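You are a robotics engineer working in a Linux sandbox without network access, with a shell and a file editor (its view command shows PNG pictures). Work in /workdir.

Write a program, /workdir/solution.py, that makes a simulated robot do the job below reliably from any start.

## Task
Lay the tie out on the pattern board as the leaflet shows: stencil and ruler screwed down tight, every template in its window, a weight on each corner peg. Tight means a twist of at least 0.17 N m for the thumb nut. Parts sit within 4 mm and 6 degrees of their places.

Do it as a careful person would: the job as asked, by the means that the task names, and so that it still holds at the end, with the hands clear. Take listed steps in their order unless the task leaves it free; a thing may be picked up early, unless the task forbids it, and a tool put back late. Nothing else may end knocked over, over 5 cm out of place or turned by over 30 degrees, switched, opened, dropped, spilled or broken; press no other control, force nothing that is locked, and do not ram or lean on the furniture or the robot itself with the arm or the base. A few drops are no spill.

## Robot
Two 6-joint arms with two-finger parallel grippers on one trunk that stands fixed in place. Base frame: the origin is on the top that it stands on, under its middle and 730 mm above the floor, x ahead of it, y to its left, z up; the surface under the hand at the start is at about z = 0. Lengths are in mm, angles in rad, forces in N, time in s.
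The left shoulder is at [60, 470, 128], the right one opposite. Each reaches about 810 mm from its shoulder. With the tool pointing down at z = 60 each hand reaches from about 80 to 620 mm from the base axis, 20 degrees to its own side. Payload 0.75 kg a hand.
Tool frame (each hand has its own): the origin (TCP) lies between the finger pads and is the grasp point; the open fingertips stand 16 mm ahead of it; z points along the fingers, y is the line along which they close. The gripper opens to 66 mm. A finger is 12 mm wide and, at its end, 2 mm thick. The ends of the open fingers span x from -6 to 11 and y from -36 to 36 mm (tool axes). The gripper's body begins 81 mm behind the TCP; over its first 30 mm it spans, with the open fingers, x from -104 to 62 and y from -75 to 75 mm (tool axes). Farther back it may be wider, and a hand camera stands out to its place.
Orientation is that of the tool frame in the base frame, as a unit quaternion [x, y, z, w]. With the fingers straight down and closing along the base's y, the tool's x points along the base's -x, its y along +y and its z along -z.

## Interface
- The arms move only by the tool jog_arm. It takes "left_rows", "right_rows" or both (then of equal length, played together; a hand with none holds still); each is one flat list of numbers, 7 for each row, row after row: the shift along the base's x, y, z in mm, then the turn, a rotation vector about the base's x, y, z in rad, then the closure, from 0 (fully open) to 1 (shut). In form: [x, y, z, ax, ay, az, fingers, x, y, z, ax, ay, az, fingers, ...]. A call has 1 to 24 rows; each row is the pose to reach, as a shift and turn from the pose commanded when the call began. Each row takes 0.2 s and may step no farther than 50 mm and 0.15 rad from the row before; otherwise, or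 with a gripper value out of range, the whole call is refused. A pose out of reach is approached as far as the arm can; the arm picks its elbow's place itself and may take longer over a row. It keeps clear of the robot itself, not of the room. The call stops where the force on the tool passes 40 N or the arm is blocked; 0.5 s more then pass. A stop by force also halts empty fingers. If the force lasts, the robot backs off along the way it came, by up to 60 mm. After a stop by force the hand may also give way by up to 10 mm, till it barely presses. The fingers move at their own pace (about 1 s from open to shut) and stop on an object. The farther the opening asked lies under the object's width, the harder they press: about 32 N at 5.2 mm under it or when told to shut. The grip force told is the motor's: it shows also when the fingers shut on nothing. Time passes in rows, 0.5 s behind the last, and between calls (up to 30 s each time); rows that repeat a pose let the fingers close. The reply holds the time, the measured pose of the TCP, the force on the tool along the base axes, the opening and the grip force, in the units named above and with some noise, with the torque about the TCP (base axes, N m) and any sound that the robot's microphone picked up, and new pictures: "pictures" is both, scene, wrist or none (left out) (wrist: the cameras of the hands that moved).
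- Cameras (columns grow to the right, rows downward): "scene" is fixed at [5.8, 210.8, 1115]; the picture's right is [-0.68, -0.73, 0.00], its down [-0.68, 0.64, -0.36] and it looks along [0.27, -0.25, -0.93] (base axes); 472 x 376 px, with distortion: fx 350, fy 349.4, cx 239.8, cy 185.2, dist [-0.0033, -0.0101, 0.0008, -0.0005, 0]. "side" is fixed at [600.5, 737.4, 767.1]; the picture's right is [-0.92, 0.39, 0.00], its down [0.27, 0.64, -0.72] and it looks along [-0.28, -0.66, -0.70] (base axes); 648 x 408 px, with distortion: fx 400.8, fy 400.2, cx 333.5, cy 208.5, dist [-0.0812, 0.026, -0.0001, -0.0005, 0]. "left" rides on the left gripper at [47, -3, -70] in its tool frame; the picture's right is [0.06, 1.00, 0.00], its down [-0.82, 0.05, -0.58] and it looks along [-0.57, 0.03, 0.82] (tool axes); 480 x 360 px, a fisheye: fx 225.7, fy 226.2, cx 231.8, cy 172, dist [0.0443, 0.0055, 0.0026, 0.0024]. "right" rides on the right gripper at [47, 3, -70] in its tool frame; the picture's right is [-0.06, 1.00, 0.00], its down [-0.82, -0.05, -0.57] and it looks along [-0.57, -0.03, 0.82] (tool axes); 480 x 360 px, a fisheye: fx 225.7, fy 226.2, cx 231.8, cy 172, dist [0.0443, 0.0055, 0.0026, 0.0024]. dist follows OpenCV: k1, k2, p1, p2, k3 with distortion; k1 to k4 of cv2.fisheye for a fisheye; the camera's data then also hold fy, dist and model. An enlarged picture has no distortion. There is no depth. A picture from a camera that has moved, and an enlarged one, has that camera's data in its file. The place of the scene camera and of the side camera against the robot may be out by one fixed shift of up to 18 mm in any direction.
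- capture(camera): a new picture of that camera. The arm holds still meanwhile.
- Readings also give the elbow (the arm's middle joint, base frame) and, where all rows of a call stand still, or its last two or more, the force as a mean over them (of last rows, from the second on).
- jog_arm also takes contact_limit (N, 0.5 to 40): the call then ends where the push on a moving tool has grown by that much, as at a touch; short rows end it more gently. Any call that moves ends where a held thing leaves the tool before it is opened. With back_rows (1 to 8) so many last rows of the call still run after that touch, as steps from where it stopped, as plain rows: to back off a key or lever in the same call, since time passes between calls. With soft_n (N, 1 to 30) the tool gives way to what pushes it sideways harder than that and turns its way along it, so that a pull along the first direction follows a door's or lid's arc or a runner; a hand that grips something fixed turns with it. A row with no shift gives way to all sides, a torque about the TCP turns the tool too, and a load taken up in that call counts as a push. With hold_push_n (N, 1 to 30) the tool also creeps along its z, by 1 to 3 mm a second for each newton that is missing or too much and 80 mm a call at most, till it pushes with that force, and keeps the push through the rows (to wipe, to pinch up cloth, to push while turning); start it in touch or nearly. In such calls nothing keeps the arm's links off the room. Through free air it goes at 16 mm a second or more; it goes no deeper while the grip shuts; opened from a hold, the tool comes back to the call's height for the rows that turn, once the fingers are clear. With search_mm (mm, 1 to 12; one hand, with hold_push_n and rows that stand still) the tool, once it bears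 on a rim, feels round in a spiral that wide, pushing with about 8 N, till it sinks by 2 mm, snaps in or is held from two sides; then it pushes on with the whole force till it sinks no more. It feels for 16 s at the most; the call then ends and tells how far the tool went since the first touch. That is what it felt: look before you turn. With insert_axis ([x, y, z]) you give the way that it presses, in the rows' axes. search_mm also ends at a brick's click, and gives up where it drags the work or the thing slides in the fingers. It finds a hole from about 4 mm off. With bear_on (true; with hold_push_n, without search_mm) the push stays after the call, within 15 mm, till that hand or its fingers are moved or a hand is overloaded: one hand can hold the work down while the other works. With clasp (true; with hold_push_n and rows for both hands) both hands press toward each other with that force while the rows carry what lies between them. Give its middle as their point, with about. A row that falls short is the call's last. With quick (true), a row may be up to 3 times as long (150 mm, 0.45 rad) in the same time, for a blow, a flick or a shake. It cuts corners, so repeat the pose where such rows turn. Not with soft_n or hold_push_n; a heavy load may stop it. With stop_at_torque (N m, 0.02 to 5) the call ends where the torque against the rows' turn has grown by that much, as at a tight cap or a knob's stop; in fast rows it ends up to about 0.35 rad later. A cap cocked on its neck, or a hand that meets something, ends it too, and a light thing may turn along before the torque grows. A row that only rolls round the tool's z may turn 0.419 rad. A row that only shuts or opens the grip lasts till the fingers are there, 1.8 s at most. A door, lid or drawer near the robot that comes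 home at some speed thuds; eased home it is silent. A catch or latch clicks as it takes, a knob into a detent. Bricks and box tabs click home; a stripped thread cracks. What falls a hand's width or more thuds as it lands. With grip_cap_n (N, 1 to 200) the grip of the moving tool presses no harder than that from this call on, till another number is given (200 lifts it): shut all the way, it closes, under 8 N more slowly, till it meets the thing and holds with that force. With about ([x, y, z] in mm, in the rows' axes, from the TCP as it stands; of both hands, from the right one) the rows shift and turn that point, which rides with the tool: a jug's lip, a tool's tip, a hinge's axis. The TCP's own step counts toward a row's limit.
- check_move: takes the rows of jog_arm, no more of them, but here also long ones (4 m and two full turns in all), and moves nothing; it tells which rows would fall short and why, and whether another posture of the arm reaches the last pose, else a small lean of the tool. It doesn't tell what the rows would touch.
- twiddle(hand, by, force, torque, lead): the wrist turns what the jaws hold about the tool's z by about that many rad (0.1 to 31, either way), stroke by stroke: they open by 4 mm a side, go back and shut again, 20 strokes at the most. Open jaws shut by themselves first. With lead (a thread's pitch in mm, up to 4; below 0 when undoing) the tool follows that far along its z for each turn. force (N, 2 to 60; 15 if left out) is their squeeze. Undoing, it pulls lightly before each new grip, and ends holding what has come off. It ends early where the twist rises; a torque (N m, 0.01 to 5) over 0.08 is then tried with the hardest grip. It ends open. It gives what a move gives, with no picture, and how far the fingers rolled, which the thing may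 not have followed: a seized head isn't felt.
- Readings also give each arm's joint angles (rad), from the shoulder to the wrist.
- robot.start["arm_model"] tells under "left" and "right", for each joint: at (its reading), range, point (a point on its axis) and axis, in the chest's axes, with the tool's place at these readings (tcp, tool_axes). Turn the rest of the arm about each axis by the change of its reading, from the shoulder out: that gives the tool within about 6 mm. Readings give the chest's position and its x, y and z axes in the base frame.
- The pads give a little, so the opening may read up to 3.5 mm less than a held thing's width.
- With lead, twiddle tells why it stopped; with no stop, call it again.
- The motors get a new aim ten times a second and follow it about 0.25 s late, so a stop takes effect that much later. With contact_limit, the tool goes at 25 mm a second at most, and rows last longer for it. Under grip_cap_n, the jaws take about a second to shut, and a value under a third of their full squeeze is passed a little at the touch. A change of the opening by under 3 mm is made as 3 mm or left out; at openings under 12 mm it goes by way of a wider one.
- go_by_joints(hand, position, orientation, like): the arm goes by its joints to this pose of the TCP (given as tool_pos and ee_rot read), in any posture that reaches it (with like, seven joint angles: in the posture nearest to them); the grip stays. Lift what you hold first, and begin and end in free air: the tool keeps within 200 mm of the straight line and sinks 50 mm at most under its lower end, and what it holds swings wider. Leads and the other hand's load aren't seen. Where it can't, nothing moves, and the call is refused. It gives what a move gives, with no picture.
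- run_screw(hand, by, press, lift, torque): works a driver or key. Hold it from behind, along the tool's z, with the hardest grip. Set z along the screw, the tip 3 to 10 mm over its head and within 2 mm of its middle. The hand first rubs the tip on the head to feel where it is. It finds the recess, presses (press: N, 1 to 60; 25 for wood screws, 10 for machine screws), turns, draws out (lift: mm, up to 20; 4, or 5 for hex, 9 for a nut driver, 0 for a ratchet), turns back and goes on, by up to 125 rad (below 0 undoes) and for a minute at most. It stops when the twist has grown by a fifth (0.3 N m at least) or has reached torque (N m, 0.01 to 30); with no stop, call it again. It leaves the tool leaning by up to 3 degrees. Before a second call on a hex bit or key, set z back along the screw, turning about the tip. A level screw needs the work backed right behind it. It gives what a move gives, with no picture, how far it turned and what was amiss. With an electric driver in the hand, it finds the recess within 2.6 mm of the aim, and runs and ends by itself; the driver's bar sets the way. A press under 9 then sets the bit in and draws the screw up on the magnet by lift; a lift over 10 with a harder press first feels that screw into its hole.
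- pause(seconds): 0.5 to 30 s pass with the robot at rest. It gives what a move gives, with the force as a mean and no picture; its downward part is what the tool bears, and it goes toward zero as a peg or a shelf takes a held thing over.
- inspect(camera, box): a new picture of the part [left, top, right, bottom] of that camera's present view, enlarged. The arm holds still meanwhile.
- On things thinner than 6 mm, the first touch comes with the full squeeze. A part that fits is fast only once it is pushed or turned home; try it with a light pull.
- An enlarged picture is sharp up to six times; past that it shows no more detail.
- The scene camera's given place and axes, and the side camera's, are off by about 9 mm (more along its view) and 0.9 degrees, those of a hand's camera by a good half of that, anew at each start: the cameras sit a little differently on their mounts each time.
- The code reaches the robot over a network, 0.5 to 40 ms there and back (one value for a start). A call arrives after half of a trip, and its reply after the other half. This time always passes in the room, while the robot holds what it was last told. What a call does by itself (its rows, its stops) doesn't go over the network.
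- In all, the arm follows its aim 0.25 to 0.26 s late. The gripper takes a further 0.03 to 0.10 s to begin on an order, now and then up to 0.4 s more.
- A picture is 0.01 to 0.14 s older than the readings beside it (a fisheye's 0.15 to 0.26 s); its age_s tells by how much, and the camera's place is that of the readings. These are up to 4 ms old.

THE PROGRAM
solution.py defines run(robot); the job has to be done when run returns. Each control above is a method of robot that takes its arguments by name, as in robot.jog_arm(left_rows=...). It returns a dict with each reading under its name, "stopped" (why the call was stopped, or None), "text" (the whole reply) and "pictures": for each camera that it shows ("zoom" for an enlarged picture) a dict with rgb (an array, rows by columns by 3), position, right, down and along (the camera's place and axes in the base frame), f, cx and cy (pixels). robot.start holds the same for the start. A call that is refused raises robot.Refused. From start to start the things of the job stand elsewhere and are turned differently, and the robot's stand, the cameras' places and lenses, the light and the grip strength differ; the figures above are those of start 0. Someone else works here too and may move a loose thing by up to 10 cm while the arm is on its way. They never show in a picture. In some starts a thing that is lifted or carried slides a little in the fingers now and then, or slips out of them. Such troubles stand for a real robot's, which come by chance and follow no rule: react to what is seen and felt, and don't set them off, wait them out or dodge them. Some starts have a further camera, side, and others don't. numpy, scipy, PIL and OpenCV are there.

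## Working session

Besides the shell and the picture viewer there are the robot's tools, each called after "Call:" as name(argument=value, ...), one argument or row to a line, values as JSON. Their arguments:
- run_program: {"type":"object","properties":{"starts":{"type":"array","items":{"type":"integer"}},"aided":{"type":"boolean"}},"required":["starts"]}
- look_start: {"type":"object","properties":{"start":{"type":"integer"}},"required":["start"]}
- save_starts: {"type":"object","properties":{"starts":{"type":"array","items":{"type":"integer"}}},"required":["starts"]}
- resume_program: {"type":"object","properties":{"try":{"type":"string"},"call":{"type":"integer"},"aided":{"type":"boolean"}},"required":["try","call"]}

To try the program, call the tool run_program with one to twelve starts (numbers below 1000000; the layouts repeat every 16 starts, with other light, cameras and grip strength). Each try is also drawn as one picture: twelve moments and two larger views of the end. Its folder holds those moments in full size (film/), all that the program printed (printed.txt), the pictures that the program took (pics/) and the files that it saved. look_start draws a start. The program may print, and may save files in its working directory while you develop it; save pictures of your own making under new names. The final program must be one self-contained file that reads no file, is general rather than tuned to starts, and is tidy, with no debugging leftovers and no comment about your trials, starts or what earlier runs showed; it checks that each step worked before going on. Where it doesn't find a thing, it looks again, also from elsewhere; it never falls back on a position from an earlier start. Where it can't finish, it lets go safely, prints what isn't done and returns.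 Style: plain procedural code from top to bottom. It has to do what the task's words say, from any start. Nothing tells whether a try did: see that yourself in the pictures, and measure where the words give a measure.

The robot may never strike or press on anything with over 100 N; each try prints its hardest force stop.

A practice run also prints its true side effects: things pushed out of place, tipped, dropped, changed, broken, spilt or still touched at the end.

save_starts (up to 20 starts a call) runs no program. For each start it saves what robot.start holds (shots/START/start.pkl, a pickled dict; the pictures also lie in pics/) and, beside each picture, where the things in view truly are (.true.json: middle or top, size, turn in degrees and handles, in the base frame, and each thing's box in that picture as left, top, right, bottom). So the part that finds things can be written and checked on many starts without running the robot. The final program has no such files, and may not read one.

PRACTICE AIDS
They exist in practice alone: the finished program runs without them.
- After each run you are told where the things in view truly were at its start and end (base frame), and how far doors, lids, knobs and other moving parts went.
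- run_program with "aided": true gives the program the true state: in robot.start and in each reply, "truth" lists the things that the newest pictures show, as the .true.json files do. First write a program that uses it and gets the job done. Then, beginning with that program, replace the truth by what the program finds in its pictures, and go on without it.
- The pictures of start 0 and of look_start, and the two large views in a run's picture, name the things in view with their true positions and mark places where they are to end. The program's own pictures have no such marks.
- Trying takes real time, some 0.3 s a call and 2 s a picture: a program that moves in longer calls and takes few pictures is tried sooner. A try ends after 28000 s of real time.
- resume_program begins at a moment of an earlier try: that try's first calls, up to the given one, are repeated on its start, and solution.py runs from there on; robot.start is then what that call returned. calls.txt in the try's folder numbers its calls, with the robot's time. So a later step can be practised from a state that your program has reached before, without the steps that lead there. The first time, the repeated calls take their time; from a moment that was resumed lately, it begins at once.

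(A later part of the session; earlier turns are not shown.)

```bash
cd /workdir && cat dev/p1_vision.py
```

```text
"""Lays the tie out on the pattern board in the leaflet's order.

Every part is found by fitting its edges in the pictures. The board also serves to calibrate the arms, and each part
is brought to its place by what the hand's camera sees. Lengths are in mm, poses are 4 x 4 matrices.
"""
from types import SimpleNamespace

import cv2
import numpy as np
from numpy.linalg import inv, norm
from scipy.spatial import ConvexHull
from scipy.spatial.transform import Rotation

# ---------------------------------------------------------------- geometry

EX, EY, EZ = np.eye(3)


def unit(v):
    v = np.asarray(v, float)
    return v / (norm(v, axis=-1, keepdims=True) + 1e-12)


def turn(vector):
    return Rotation.from_rotvec(vector).as_matrix()


def turn_of(matrix):
    return Rotation.from_matrix(matrix[:3, :3]).as_rotvec()


def squared(axes):
    u, _, v = np.linalg.svd(np.array(axes, float).T)
    return u @ v


def frame(place=(0, 0, 0), axes=np.eye(3)):
    pose = np.eye(4)
    pose[:3, :3], pose[:3, 3] = axes, place
    return pose


def flat(x, y, z, yaw=0.0):
    return frame((x, y, z), turn(EZ * yaw))


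def carried(pose, points):
    return np.asarray(points, float) @ pose[:3, :3].T + pose[:3, 3]


def yaw_of(pose):
    return np.arctan2(pose[1, 0] - pose[0, 1], pose[0, 0] + pose[1, 1])


def tilt_of(pose):
    return np.arccos(np.clip(pose[2, 2], -1, 1))


def wrapped(angle):
    return (angle + np.pi) % (2 * np.pi) - np.pi


def screw(twist):
    """The motion of a twist (shift, turn), or of many."""
    v, w = twist[..., :3], twist[..., 3:]
    a = norm(w, axis=-1, keepdims=True) + 1e-5
    wv = np.cross(w, v)
    pose = np.zeros(twist.shape[:-1] + (4, 4))
    pose[..., :3, :3] = turn(w)
    pose[..., :3, 3] = v + (1 - np.cos(a)) / a ** 2 * wv + (a - np.sin(a)) / a ** 3 * np.cross(w, wv)
    pose[..., 3, 3] = 1
    return pose


def twist_of(pose):
    w, p = turn_of(pose), pose[:3, 3]
    a = norm(w) + 1e-4
    wp = np.cross(w, p)
    return np.r_[p - wp / 2 + (1 - a / 2 / np.tan(a / 2)) / a ** 2 * np.cross(w, wp), w]


def adjoint(pose):
    """Takes twists from the axes of a pose into those in which the pose is given."""
    axes = pose[:3, :3]
    return np.block([[axes, np.cross(pose[:3, 3], axes.T).T], [np.zeros((3, 3)), axes]])


def doubt(pose, shift, degrees):
    """The covariance of a pose that may be off by so much along and about its own axes."""
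    root = adjoint(pose) * np.r_[np.ones(3) * shift, np.ones(3) * np.radians(degrees)]
    return root @ root.T


def clipped(polygon, normal, level):
    kept = []
    for a, b in zip(polygon, np.roll(polygon, -1, 0)):
        s, t = a @ normal - level, b @ normal - level
        if s <= 0:
            kept.append(a)
        if s * t < 0:
            kept.append(a + (b - a) * s / (s - t))
    return np.array(kept)


def outward(polygon):
    """The side normals of an anticlockwise polygon."""
    sides = np.roll(polygon, -1, 0) - polygon
    return unit(np.c_[sides[:, 1], -sides[:, 0]])


def inset(polygon, gap):
    normals = outward(polygon)
    levels = (normals * polygon).sum(1) - gap
    return np.array([np.linalg.solve(normals[[i - 1, i]], levels[[i - 1, i]]) for i in range(len(polygon))])


def centroid(polygon):
    following = np.roll(polygon, -1, 0)
    areas = polygon[:, 0] * following[:, 1] - polygon[:, 1] * following[:, 0]
    return (polygon + following).T @ areas / 3 / areas.sum()


def rectangle(half_x, half_y, x=0.0, y=0.0):
    return np.array([(1, 1), (-1, 1), (-1, -1), (1, -1)]) * [half_x, half_y] + [x, y]


def circle(radius, x=0.0, y=0.0, sides=28):
    angles = np.arange(sides) * 2 * np.pi / sides
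    return np.c_[x + radius * np.cos(angles), y + radius * np.sin(angles)]


def raised(polygon, *heights):
    return np.vstack([np.c_[polygon, np.full(len(polygon), z)] for z in heights])


# ---------------------------------------------------------------- shapes: edge samples and the bodies that hide them

SHARP, SMOOTH, PRINTED = range(3)
SAMPLE_KEYS = ('point', 'along', 'face', 'other', 'radius', 'kind', 'tint', 'body')


def edge(a, b, face, other, tint, spacing, kind=SHARP, radius=0.0, body=-1):
    """Samples on the edge from a to b between two faces. A rounded edge is kept as the axis of its rounding."""
    a, b, face, other = (np.array(v, float) for v in (a, b, face, other))
    length = norm(b - a)
    count = max(1, int(round(length / spacing)))
    margin = min(0.45, (0.6 + 1.2 * radius) / length)
    steps = margin + (1 - 2 * margin) * (np.arange(count) + 0.5) / count
    points = a + steps[:, None] * (b - a) - radius * (face + other) / (1 + max(face @ other, -0.7))
    values = (unit(b - a), face, other, radius, kind, tint, body)
    shape = {key: np.array([value] * count) for key, value in zip(SAMPLE_KEYS[1:], values)}
    return dict(shape, point=points, hulls=[], plates=[])


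def joined(*shapes):
    whole = {key: np.concatenate([shape[key] for shape in shapes]) for key in SAMPLE_KEYS}
    firsts = np.cumsum([0] + [len(shape['hulls']) for shape in shapes])
    whole['body'] = np.concatenate([np.where(s['body'] < 0, -1, s['body'] + n) for s, n in zip(shapes, firsts)])
    whole['hulls'] = [hull for shape in shapes for hull in shape['hulls']]
    whole['plates'] = [plate for shape in shapes for plate in shape['plates']]
    return whole


def placed(shape, pose):
    moved = dict(shape, point=carried(pose, shape['point']))
    for key in ('along', 'face', 'other'):
        moved[key] = shape[key] @ pose[:3, :3].T
    back = inv(pose)
    moved['hulls'] = [planes @ back for planes in shape['hulls']]
    moved['plates'] = [(into @ back, mask, thickness) for into, mask, thickness in shape['plates']]
    return moved


def only(shape, keep):
    return dict(shape, **{key: shape[key][keep] for key in SAMPLE_KEYS})


def blind(shape):
    """The shape as a thing that hides others but isn't looked for."""
    return only(shape, slice(0))


def solid(corners, tint, spacing, radius=0.0):
    hull = ConvexHull(corners)
    edges = []
    for i, triangle in enumerate(hull.simplices):
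        for k, j in enumerate(hull.neighbors[i]):
            face, other = hull.equations[i, :3], hull.equations[j, :3]
            if j > i and face @ other < 0.9999:
                a, b = corners[np.delete(triangle, k)]
                edges.append(edge(a, b, face, other, tint, spacing, SMOOTH if face @ other > 0.6 else SHARP, radius, 0))
    return dict(joined(*edges), hulls=[np.unique(hull.equations.round(5), axis=0)])


def plate(rim, holes, thickness, tint, spacing):
    """A plate with holes whose underside lies at z = 0."""
    edges = []
    mask = np.zeros((1200, 1200), np.uint8)
    for polygon, sign in [(rim, 1)] + [(hole, -1) for hole in holes]:
        cv2.fillPoly(mask, [np.round((polygon * 4 + 600) * 16).astype(np.int32)], int(sign > 0), shift=4)
        for a, b, normal in zip(polygon, np.roll(polygon, -1, 0), outward(polygon) * sign):
            step = spacing if sign > 0 else spacing / 2
            edges.append(edge([*a, thickness], [*b, thickness], EZ, [*normal, 0], tint, step))
            edges.append(edge([*a, 0], [*b, 0], -EZ, [*normal, 0], tint, step))
    return dict(joined(*edges), plates=[(np.eye(4), cv2.erode(mask, np.ones((3, 3))), thickness)])


def printed(points, z, tint, spacing, closed=True):
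    pairs = list(zip(points, np.roll(points, -1, 0)))[:None if closed else -1]
    return joined(*[edge([*a, z], [*b, z], EZ, EZ, tint, spacing, PRINTED) for a, b in pairs])


def crossed(shape, eye, ends, own=None):
    """Which of the sight lines from the eye to these points pass through the shape."""
    hit = np.zeros(len(ends), bool)
    for number, planes in enumerate(shape['hulls']):
        start, slope = planes[:, :3] @ eye + planes[:, 3], (ends - eye) @ planes[:, :3].T
        with np.errstate(divide='ignore', invalid='ignore'):
            cut = -start / slope
        enters, leaves = np.where(slope < 0, cut, 0).max(1), np.where(slope >= 0, cut, 0.999).min(1)
        hit |= (enters < np.minimum(leaves, 0.999)) & (True if own is None else own != number)
    for into, mask, thickness in shape['plates']:
        start, slope = carried(into, eye), (ends - eye) @ into[:3, :3].T
        for z in (0, thickness):
            cut = (z - start[2]) / (slope[:, 2] + 1e-9)
            cell = np.clip(np.round((start[:2] + cut[:, None] * slope[:, :2]) * 4 + 600), 0, 1199).astype(int)
            hit |= (cut > 0) & (cut < 0.999) & (mask[cell[:, 1], cell[:, 0]] > 0)
    return hit


# ---------------------------------------------------------------- the parts

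MAT_TOP, BOARD_TOP, STENCIL_THICK, RULER_THICK = 9.0, 21.0, 4.0, 5.0
STUD_HIGH, PEG_HIGH, NUT_HIGH, WEIGHT_THICK, HANDLE_TOP = 25.0, 15.0, 15.0, 5.0, 24.0
STUDS = [(-63.0, 95.0), (-63.0, -95.0)]
PEGS = [(75.0, 158.0), (75.0, -158.0), (-75.0, 158.0), (-75.0, -158.0)]
TIE_AXIS = np.array([22.0, 0.0])
TIE = np.array([(21, 100), (-21, 100), (-12, 64), (-31, -66), (0, -103), (31, -66), (12, 64)], float)
COLLAR = np.array([(27, 103), (19.5, 72), (54, 58), (43, 100)])
CUT = np.array([0.45, 1.0])
STENCIL_HANDLE = (-21.0, 0.0)
PAD_X, TIP = 3.1, 17.8


def blade(upper, lower):
    return clipped(clipped(TIE[2:], CUT, upper), -CUT, -lower)


WINDOWS = {name: polygon + TIE_AXIS for name, polygon in {
    'red': TIE[[0, 1, 2, 6]], 'blue': blade(200, 24), 'yellow': blade(24, -15), 'purple': blade(-15, -54),
    'orange': blade(-54, -200), 'teal': COLLAR, 'pink': (COLLAR * [-1, 1])[::-1]}.items()}
OPENINGS = [TIE + TIE_AXIS, WINDOWS['teal'], WINDOWS['pink']]


def template_shape(colour):
    window = WINDOWS[colour]
    return joined(solid(raised(inset(window, 0.4) - centroid(window), 0, 8), colour, 1.5, 0.8),
                  solid(raised(rectangle(7, 5), 4, HANDLE_TOP), colour, 2.0, 1.0))


def board_shape():
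    slab = solid(raised(rectangle(110, 190), -12, 0), 'pale', 5.0, 0.5)
    pegs = [solid(np.vstack([raised(circle(8, *at), 0, PEG_HIGH - 3), raised(circle(5.6, *at), PEG_HIGH)]), 'wood', 3.0)
            for at in PEGS]
    studs = [blind(solid(raised(circle(3.3, *at, sides=8), 0, STUD_HIGH), 'steel', 9.0)) for at in STUDS]
    cuts = [WINDOWS['red'][2:], WINDOWS['yellow'][[0, -1]], WINDOWS['purple'][[0, -1]], WINDOWS['orange'][[0, -1]],
            np.array([(0, 100), (0, -188)]) + TIE_AXIS]
    lines = [printed(polygon, 0, 'ink', 4.0) for polygon in OPENINGS] + [printed(c, 0, 'ink', 4.0, False) for c in cuts]
    return joined(only(slab, slab['point'][:, 2] > -1), *pegs, *studs, *lines)


def stencil_shape():
    holes = [circle(3.4, *at, sides=12) for at in STUDS]
    handle = solid(raised(rectangle(6, 16, *STENCIL_HANDLE), 2, HANDLE_TOP), 'green', 9.0, 1.0)
    return joined(plate(rectangle(88, 120), OPENINGS + holes, STENCIL_THICK, 'green', 5.0), blind(handle))


def ruler_shape():
    holes = [circle(3.4, 0, y, sides=12) for _, y in STUDS]
    stripe = plate(rectangle(15, 113), [rectangle(12, 110)], 0.02, 'stripe', 4.0)
    return joined(plate(rectangle(22.5, 120), holes, RULER_THICK, 'pale', 5.0), placed(stripe, frame(EZ * RULER_THICK)))


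def nut_shape():
    bore = plate(circle(12.3), [circle(3.25, sides=12)], NUT_HIGH, 'brass', 2.0)
    return joined(solid(raised(circle(12.3), 0, NUT_HIGH), 'brass', 1.5), only(bore, norm(bore['point'][:, :2], axis=1) < 5))


def finger_shape(opening):
    """The outlines of both fingers in the tool frame, and their bodies with a little to spare."""
    pieces = []
    for side in (-1, 1):
        def at(*points):
            return (np.array(points, float) + [PAD_X, opening / 2, 0]) * [1, side, 1] + EZ * (TIP - 16)
        near, far, far_end, outer, outer_end = at((4.9, 0, 16), (-4.9, 0, 16), (-27.2, 6.2, -45), (4.9, 1.8, 16), (14.2, 22, -30))
        pieces.append(edge(near, far, -side * EY, EZ, 'dark', 1.0))
        pieces.append(edge(far, far_end, -side * EY, -EX + 0.37 * EZ, 'dark', 2.0))
        pieces.append(edge(outer, outer_end, EX + 0.2 * EZ, side * EY + 0.44 * EZ, 'dark', 1.5))
        blade_ = at((5.6, -0.7, 16.6), (-5.6, -0.7, 16.6), (5.6, 2.6, 16.6), (-5.6, 2.6, 16.6),
                    (-34, 7, -62), (22, 7, -62), (22, 37, -62), (-34, 37, -62))
        root = at(*[(x, y, z) for x, z in ((13, -36), (21, -43), (25, -55), (22, -80), (-20, -80)) for y in (6, 45)])
        pieces += [blind(solid(blade_, 'dark', 50.0)), blind(solid(root, 'dark', 50.0))]
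    return joined(*pieces)


SHAPES = {colour: template_shape(colour) for colour in WINDOWS}
SHAPES.update(board=board_shape(), stencil=stencil_shape(), ruler=ruler_shape(), nut=nut_shape(),
              weight=plate(circle(25), [circle(9, sides=16)], WEIGHT_THICK, 'steel', 2.5))

# ---------------------------------------------------------------- pictures

# Hue, its tolerance, and the least and greatest strength, in the plane of log(red / green) and log(blue / green).
TINTS = {'blue': (123, 24, 0.27, 9), 'purple': (58, 17, 0.3, 9), 'pink': (25, 15, 0.24, 9), 'red': (-4, 15, 0.5, 9),
         'orange': (-47, 15, 0.56, 9), 'yellow': (-80, 13, 0.58, 9), 'brass': (-75, 16, 0.62, 9),
         'teal': (177, 28, 0.28, 9), 'green': (-128, 30, 0.125, 0.7), 'stripe': (-115, 25, 0.3, 9),
         'wood': (-58, 22, 0.2, 1.0)}


def ramp(value, middle, width):
    return np.clip(0.5 + (value - middle) / width, 0, 1)


def likeness(rgb, tint):
    """How well white-balanced colours agree with a tint, from 0 to 1."""
    level = rgb.mean(-1)
    if tint == 'dark':
        return 1 - ramp(level, 85, 70)
    logs = np.log(np.maximum(rgb, 0) + 8)
    a, b = logs[..., 0] - logs[..., 1], logs[..., 2] - logs[..., 1]
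    strength = np.hypot(a, b)
    if tint in ('pale', 'steel', 'ink'):
        return (1 - ramp(strength, 0.19, 0.1)) * ramp(level, 105 if tint == 'pale' else 75, 70)
    hue, tolerance, least, most = TINTS[tint]
    off = np.abs(wrapped(np.arctan2(b, a) - np.radians(hue)))
    return ((1 - ramp(np.degrees(off), tolerance, 0.6 * tolerance)) * ramp(strength, least, 0.5 * least)
            * (1 - ramp(strength, most, 0.3 * most)) * ramp(level, 14, 12))


def white_of(rgb):
    """The colour cast of a picture, from its bright and nearly neutral pixels."""
    logs = np.log(cv2.blur(rgb, (3, 3))[::3, ::3].reshape(-1, 3) + 8.0)
    cast = (logs - logs[:, 1:2])[(logs[:, 1] > 4.8) & (logs.max(1) < 5.52)]
    cast = cast[np.abs(cast - [0.08, 0, -0.06]).max(1) < 0.16]
    return np.exp(np.median(cast, 0) if len(cast) > 50 else [0.08, 0, -0.06]).astype(np.float32)


def read_pose(picture):
    return frame(picture['position'], squared([picture['right'], picture['down'], picture['along']]))


def prepared(picture, white, blockers=()):
    """A picture ready for fitting. The blockers are shapes in the camera's axes that may hide what is looked for."""
    image = cv2.GaussianBlur(picture['rgb'].astype(np.float32) / white, (0, 0), 0.7)
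    return dict(picture, image=image, blockers=list(blockers), maps={})


def project(view, points):
    x, y, z = points[..., 0], points[..., 1], points[..., 2]
    if view.get('model') == 'fisheye':
        k, r = view['dist'], np.hypot(x, y) + 1e-9
        angle = np.arctan2(r, z)
        square = np.minimum(angle ** 2, 2.5)
        scale = angle * (1 + square * (k[0] + square * (k[1] + square * (k[2] + square * k[3])))) / r
    else:
        scale = 1 / np.maximum(z, 1e-3)
        if view.get('model') == 'radial':
            square = np.minimum((x * x + y * y) * scale ** 2, 2.0)
            scale = scale * (1 + square * (view['dist'][0] + square * view['dist'][1]))
    return np.stack([view['f'] * x * scale + view['cx'], view.get('fy', view['f']) * y * scale + view['cy']], -1)


def sight(view, pixels):
    """The directions in which pixels look, in the camera's axes."""
    wanted = (np.asarray(pixels, float) - [view['cx'], view['cy']]) / view['f']
    guess = wanted.copy()
    for _ in range(8):
        r = norm(guess, axis=-1, keepdims=True) + 1e-9
        angle = r if view.get('model') == 'fisheye' else np.arctan(r)
        rays = np.concatenate([np.sin(angle) * guess / r, np.cos(angle)], -1)
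        guess = guess + 0.85 * (wanted - (project(view, rays) - [view['cx'], view['cy']]) / view['f'])
    return rays


def inside(view, pixels, margin=5):
    rows, columns = view['image'].shape[:2]
    x, y = pixels[..., 0], pixels[..., 1]
    within = (x > margin) & (x < columns - 1 - margin) & (y > margin) & (y < rows - 1 - margin)
    if view.get('model') == 'fisheye':
        within &= np.hypot(x - view['cx'], y - view['cy']) < 1.08 * view['f'] - margin
    return within


def sampled(image, pixels):
    pixels = np.clip(pixels, -9, 4000).astype(np.float32)
    return cv2.remap(image, pixels[..., 0], pixels[..., 1], cv2.INTER_LINEAR)


def outline(view, shape, pose, most=700):
    """The edge samples that the camera can see of a shape at this pose (in the camera's axes)."""
    eye = inv(pose)[:3, 3]
    back = unit(eye - shape['point'])
    front, other = (shape['face'] * back).sum(1), (shape['other'] * back).sum(1)
    rim = (front > 0) != (other > 0)
    keep = rim | (shape['kind'] != SMOOTH) & (np.minimum(front, other) > 0.17)
    keep &= inside(view, project(view, carried(pose, shape['point'])))
    part, back, rim = only(shape, keep), back[keep], rim[keep]
    between = unit(part['face'] + part['other'])
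    across = unit(np.cross(part['along'], back))
    across *= np.where((across * between).sum(1, keepdims=True) < 0, -1, 1)
    points = part['point'] + part['radius'][:, None] * np.where(rim[:, None], across, between)
    seen = carried(pose, points)
    free = ~crossed(shape, eye, points + 0.3 * back, part['body'])
    for blocker in view['blockers']:
        free &= ~crossed(blocker, np.zeros(3), seen * 0.995)
    chosen = np.flatnonzero(free)
    chosen = chosen[np.linspace(0, len(chosen) - 1, min(most, len(chosen))).astype(int)]
    seen, pixels = seen[chosen], project(view, seen[chosen])
    tangent = unit(project(view, seen + 0.05 * part['along'][chosen] @ pose[:3, :3].T) - pixels)
    normal = np.c_[tangent[:, 1], -tangent[:, 0]]
    beside = project(view, seen + 0.05 * across[chosen] @ pose[:3, :3].T) - pixels
    normal *= np.where((normal * beside).sum(1, keepdims=True) < 0, -1, 1)
    return {'point': seen, 'pixel': pixels, 'normal': normal, 'tint': part['tint'][chosen], 'rim': rim[chosen],
            'printed': part['kind'][chosen] == PRINTED}


def edge_candidates(view, line, reach):
    """For each sample, the places along its normal where the picture has an edge, and how well each suits it."""
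    steps = np.arange(-reach - 4, reach + 4.1, 1.0)
    tangent = np.c_[-line['normal'][:, 1], line['normal'][:, 0]]
    track = line['pixel'][:, None] + steps[:, None] * line['normal'][:, None]
    rgb = sum(sampled(view['image'], track + shift * tangent[:, None]) for shift in (-1.2, 0, 1.2)) / 3
    level = rgb[..., :2].mean(-1)

    def at(values, shift):
        return values[:, 3 + shift:values.shape[1] - 3 + shift]

    ridge = (at(level, -2) + at(level, 2)) / 2 - at(level, 0)
    power = np.where(line['printed'][:, None], ridge, norm(at(rgb, 1) - at(rgb, -1), axis=-1))
    suits = np.zeros_like(power)
    for tint in np.unique(line['tint']):
        rows = line['tint'] == tint
        like, tone = likeness(rgb[rows], tint), level[rows]
        within, beyond = np.maximum(at(like, -2), at(like, -3)), np.minimum(at(like, 2), at(like, 3))
        lighter = ramp(at(tone, -2) - at(tone, 2), 0, 8)
        if tint == 'ink':
            fit = np.minimum(at(like, -3), at(like, 3)) * ramp(np.minimum(at(tone, -3), at(tone, 3)) - at(tone, 0), 2, 3)
        elif tint == 'dark':
            fit = within * (1 - lighter)
        elif tint == 'pale':
            fit = within * (0.3 + 0.7 * lighter)
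        elif tint == 'steel':
            fit = within
        else:
            fit = within * np.where(line['rim'][rows, None], 1 - 0.85 * beyond, 0.35 * beyond)
        suits[rows] = fit
    left, middle, right = power[:, :-2], power[:, 1:-1], power[:, 2:]
    peak = (middle > left) & (middle >= right) & (middle > 2)
    offsets = steps[4:-4] + np.clip(0.5 * (left - right) / np.minimum(left - 2 * middle + right, -1e-6), -1, 1)
    enough = np.where(line['printed'][:, None], 5.0, 16.0)
    return offsets, peak * suits[:, 1:-1] * middle ** 2 / (middle ** 2 + enough ** 2) * inside(view, track[:, 4:-4], 3)


def fit(view, shape, pose, spread, reach=8, start=None):
    """Fits a shape to a picture, from an expected pose in the camera's axes and its covariance.

    Gives the pose, what the picture tells of it (an information matrix), the share of the outline that is matched,
    and the number of matched samples.
    """
    expected, firmness = pose, inv(spread)
    pose = pose if start is None else start
    result = {'pose': pose, 'told': np.zeros((6, 6)), 'share': 0.0, 'count': 0}
    for span in [r for r in (40, 24, 14, 8) if r < reach * 0.8] * (reach > 8) + [4, 3][reach < 5:] + [2]:
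        span = reach if result['count'] == 0 else span
        line = outline(view, shape, pose)
        if len(line['point']) < 8:
            return dict(result, share=0.0, count=0)
        offsets, merit = edge_candidates(view, line, span)
        slope = np.stack([((project(view, line['point'] + 0.02 * e) - line['pixel']) * line['normal']).sum(1) / 0.02
                          for e in np.eye(3)], -1)
        slope = np.c_[slope, np.cross(line['point'], slope)]
        strayed, step, rows = twist_of(pose @ inv(expected)), np.zeros(6), np.arange(len(slope))
        worth = min(1.0, 60 / len(rows)) / 0.5 ** 2
        for width in np.geomspace(max(span * 0.6, 1.0), max(span * 0.15, 0.7), 6):
            pull = merit * np.exp(-0.5 * ((offsets - (slope @ step)[:, None]) / width) ** 2)
            best = pull.argmax(1)
            weight = pull[rows, best]
            told = worth * (slope.T * weight) @ slope
            step = np.linalg.solve(told + firmness, worth * slope.T @ (weight * offsets[rows, best]) - firmness @ strayed)
        pose = screw(step) @ pose
        matched = (merit * (np.abs(offsets - (slope @ step)[:, None]) < 1.5)).max(1) > 0.3
        telling = line['rim'] | line['printed']
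        result = {'pose': pose, 'told': told, 'count': max(1, int(matched.sum())),
                  'share': matched[telling].sum() / max(8, telling.sum())}
    return result


def tint_map(view, tint, blur):
    """Slopes of a picture's likeness to a tint; for ink, the closeness of a thin dark line."""
    if (tint, 0) not in view['maps']:
        like = likeness(view['image'], tint)
        if tint == 'ink':
            level = view['image'][..., :2].mean(-1)
            dip = cv2.morphologyEx(level, cv2.MORPH_BLACKHAT, np.ones((5, 5)))
            like = ramp(dip, 12, 14) * cv2.erode(cv2.dilate(like, np.ones((5, 5))), np.ones((9, 9)))
        view['maps'][tint, 0] = like.astype(np.float32)
    if blur and (tint, blur) not in view['maps']:
        soft = cv2.GaussianBlur(view['maps'][tint, 0], (0, 0), blur) * blur
        view['maps'][tint, blur] = soft if tint == 'ink' else np.dstack(np.gradient(soft)[::-1]) * 2.5
    return view['maps'][tint, blur]


def agreement(view, line, motions, blur):
    """How well an outline lies on the picture's edges after each of many motions."""
    pixels = project(view, line['point'] @ motions[:, :3, :3].transpose(0, 2, 1) + motions[:, None, :3, 3])
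    total = np.zeros(len(motions))
    for tint in np.unique(line['tint']):
        rows = (line['tint'] == tint) & (line['rim'] | (tint == 'ink'))
        if rows.any():
            values = sampled(tint_map(view, tint, blur), pixels[:, rows])
            total += (np.minimum(values, 0.6) if tint == 'ink' else -(values * line['normal'][rows]).sum(-1)).sum(1)
    return total


def search(view, shape, pose, spread, tries=3):
    """Like fit, for a pose that may be far off: tries many poses and narrows them down before fitting."""
    random = np.random.default_rng(0)
    line = outline(view, shape, pose, 160)
    if len(line['point']) < 8:
        return {'pose': pose, 'told': np.zeros((6, 6)), 'share': 0.0, 'count': 0}
    root = np.linalg.cholesky(spread + 1e-12 * np.eye(6))
    kept = np.zeros((1, 6))
    for count, scale, blur in ((6000, 1.2, 7), (2500, 0.35, 4), (2000, 0.15, 2)):
        trial = kept[random.integers(len(kept), size=count)] + scale * random.normal(size=(count, 6))
        motions = screw(trial @ root.T)
        score = agreement(view, line, motions, blur) - 0.002 * len(line['point']) * (trial ** 2).sum(1)
        order = np.argsort(-score)[:40]
        kept = trial[order]
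    fits = [fit(view, shape, pose, spread, 8, motions[i] @ pose) for i in order[[0, 4, 15, 30][:tries]]]
    return max(fits, key=lambda found: found['share'] * np.sqrt(found['count']))
```

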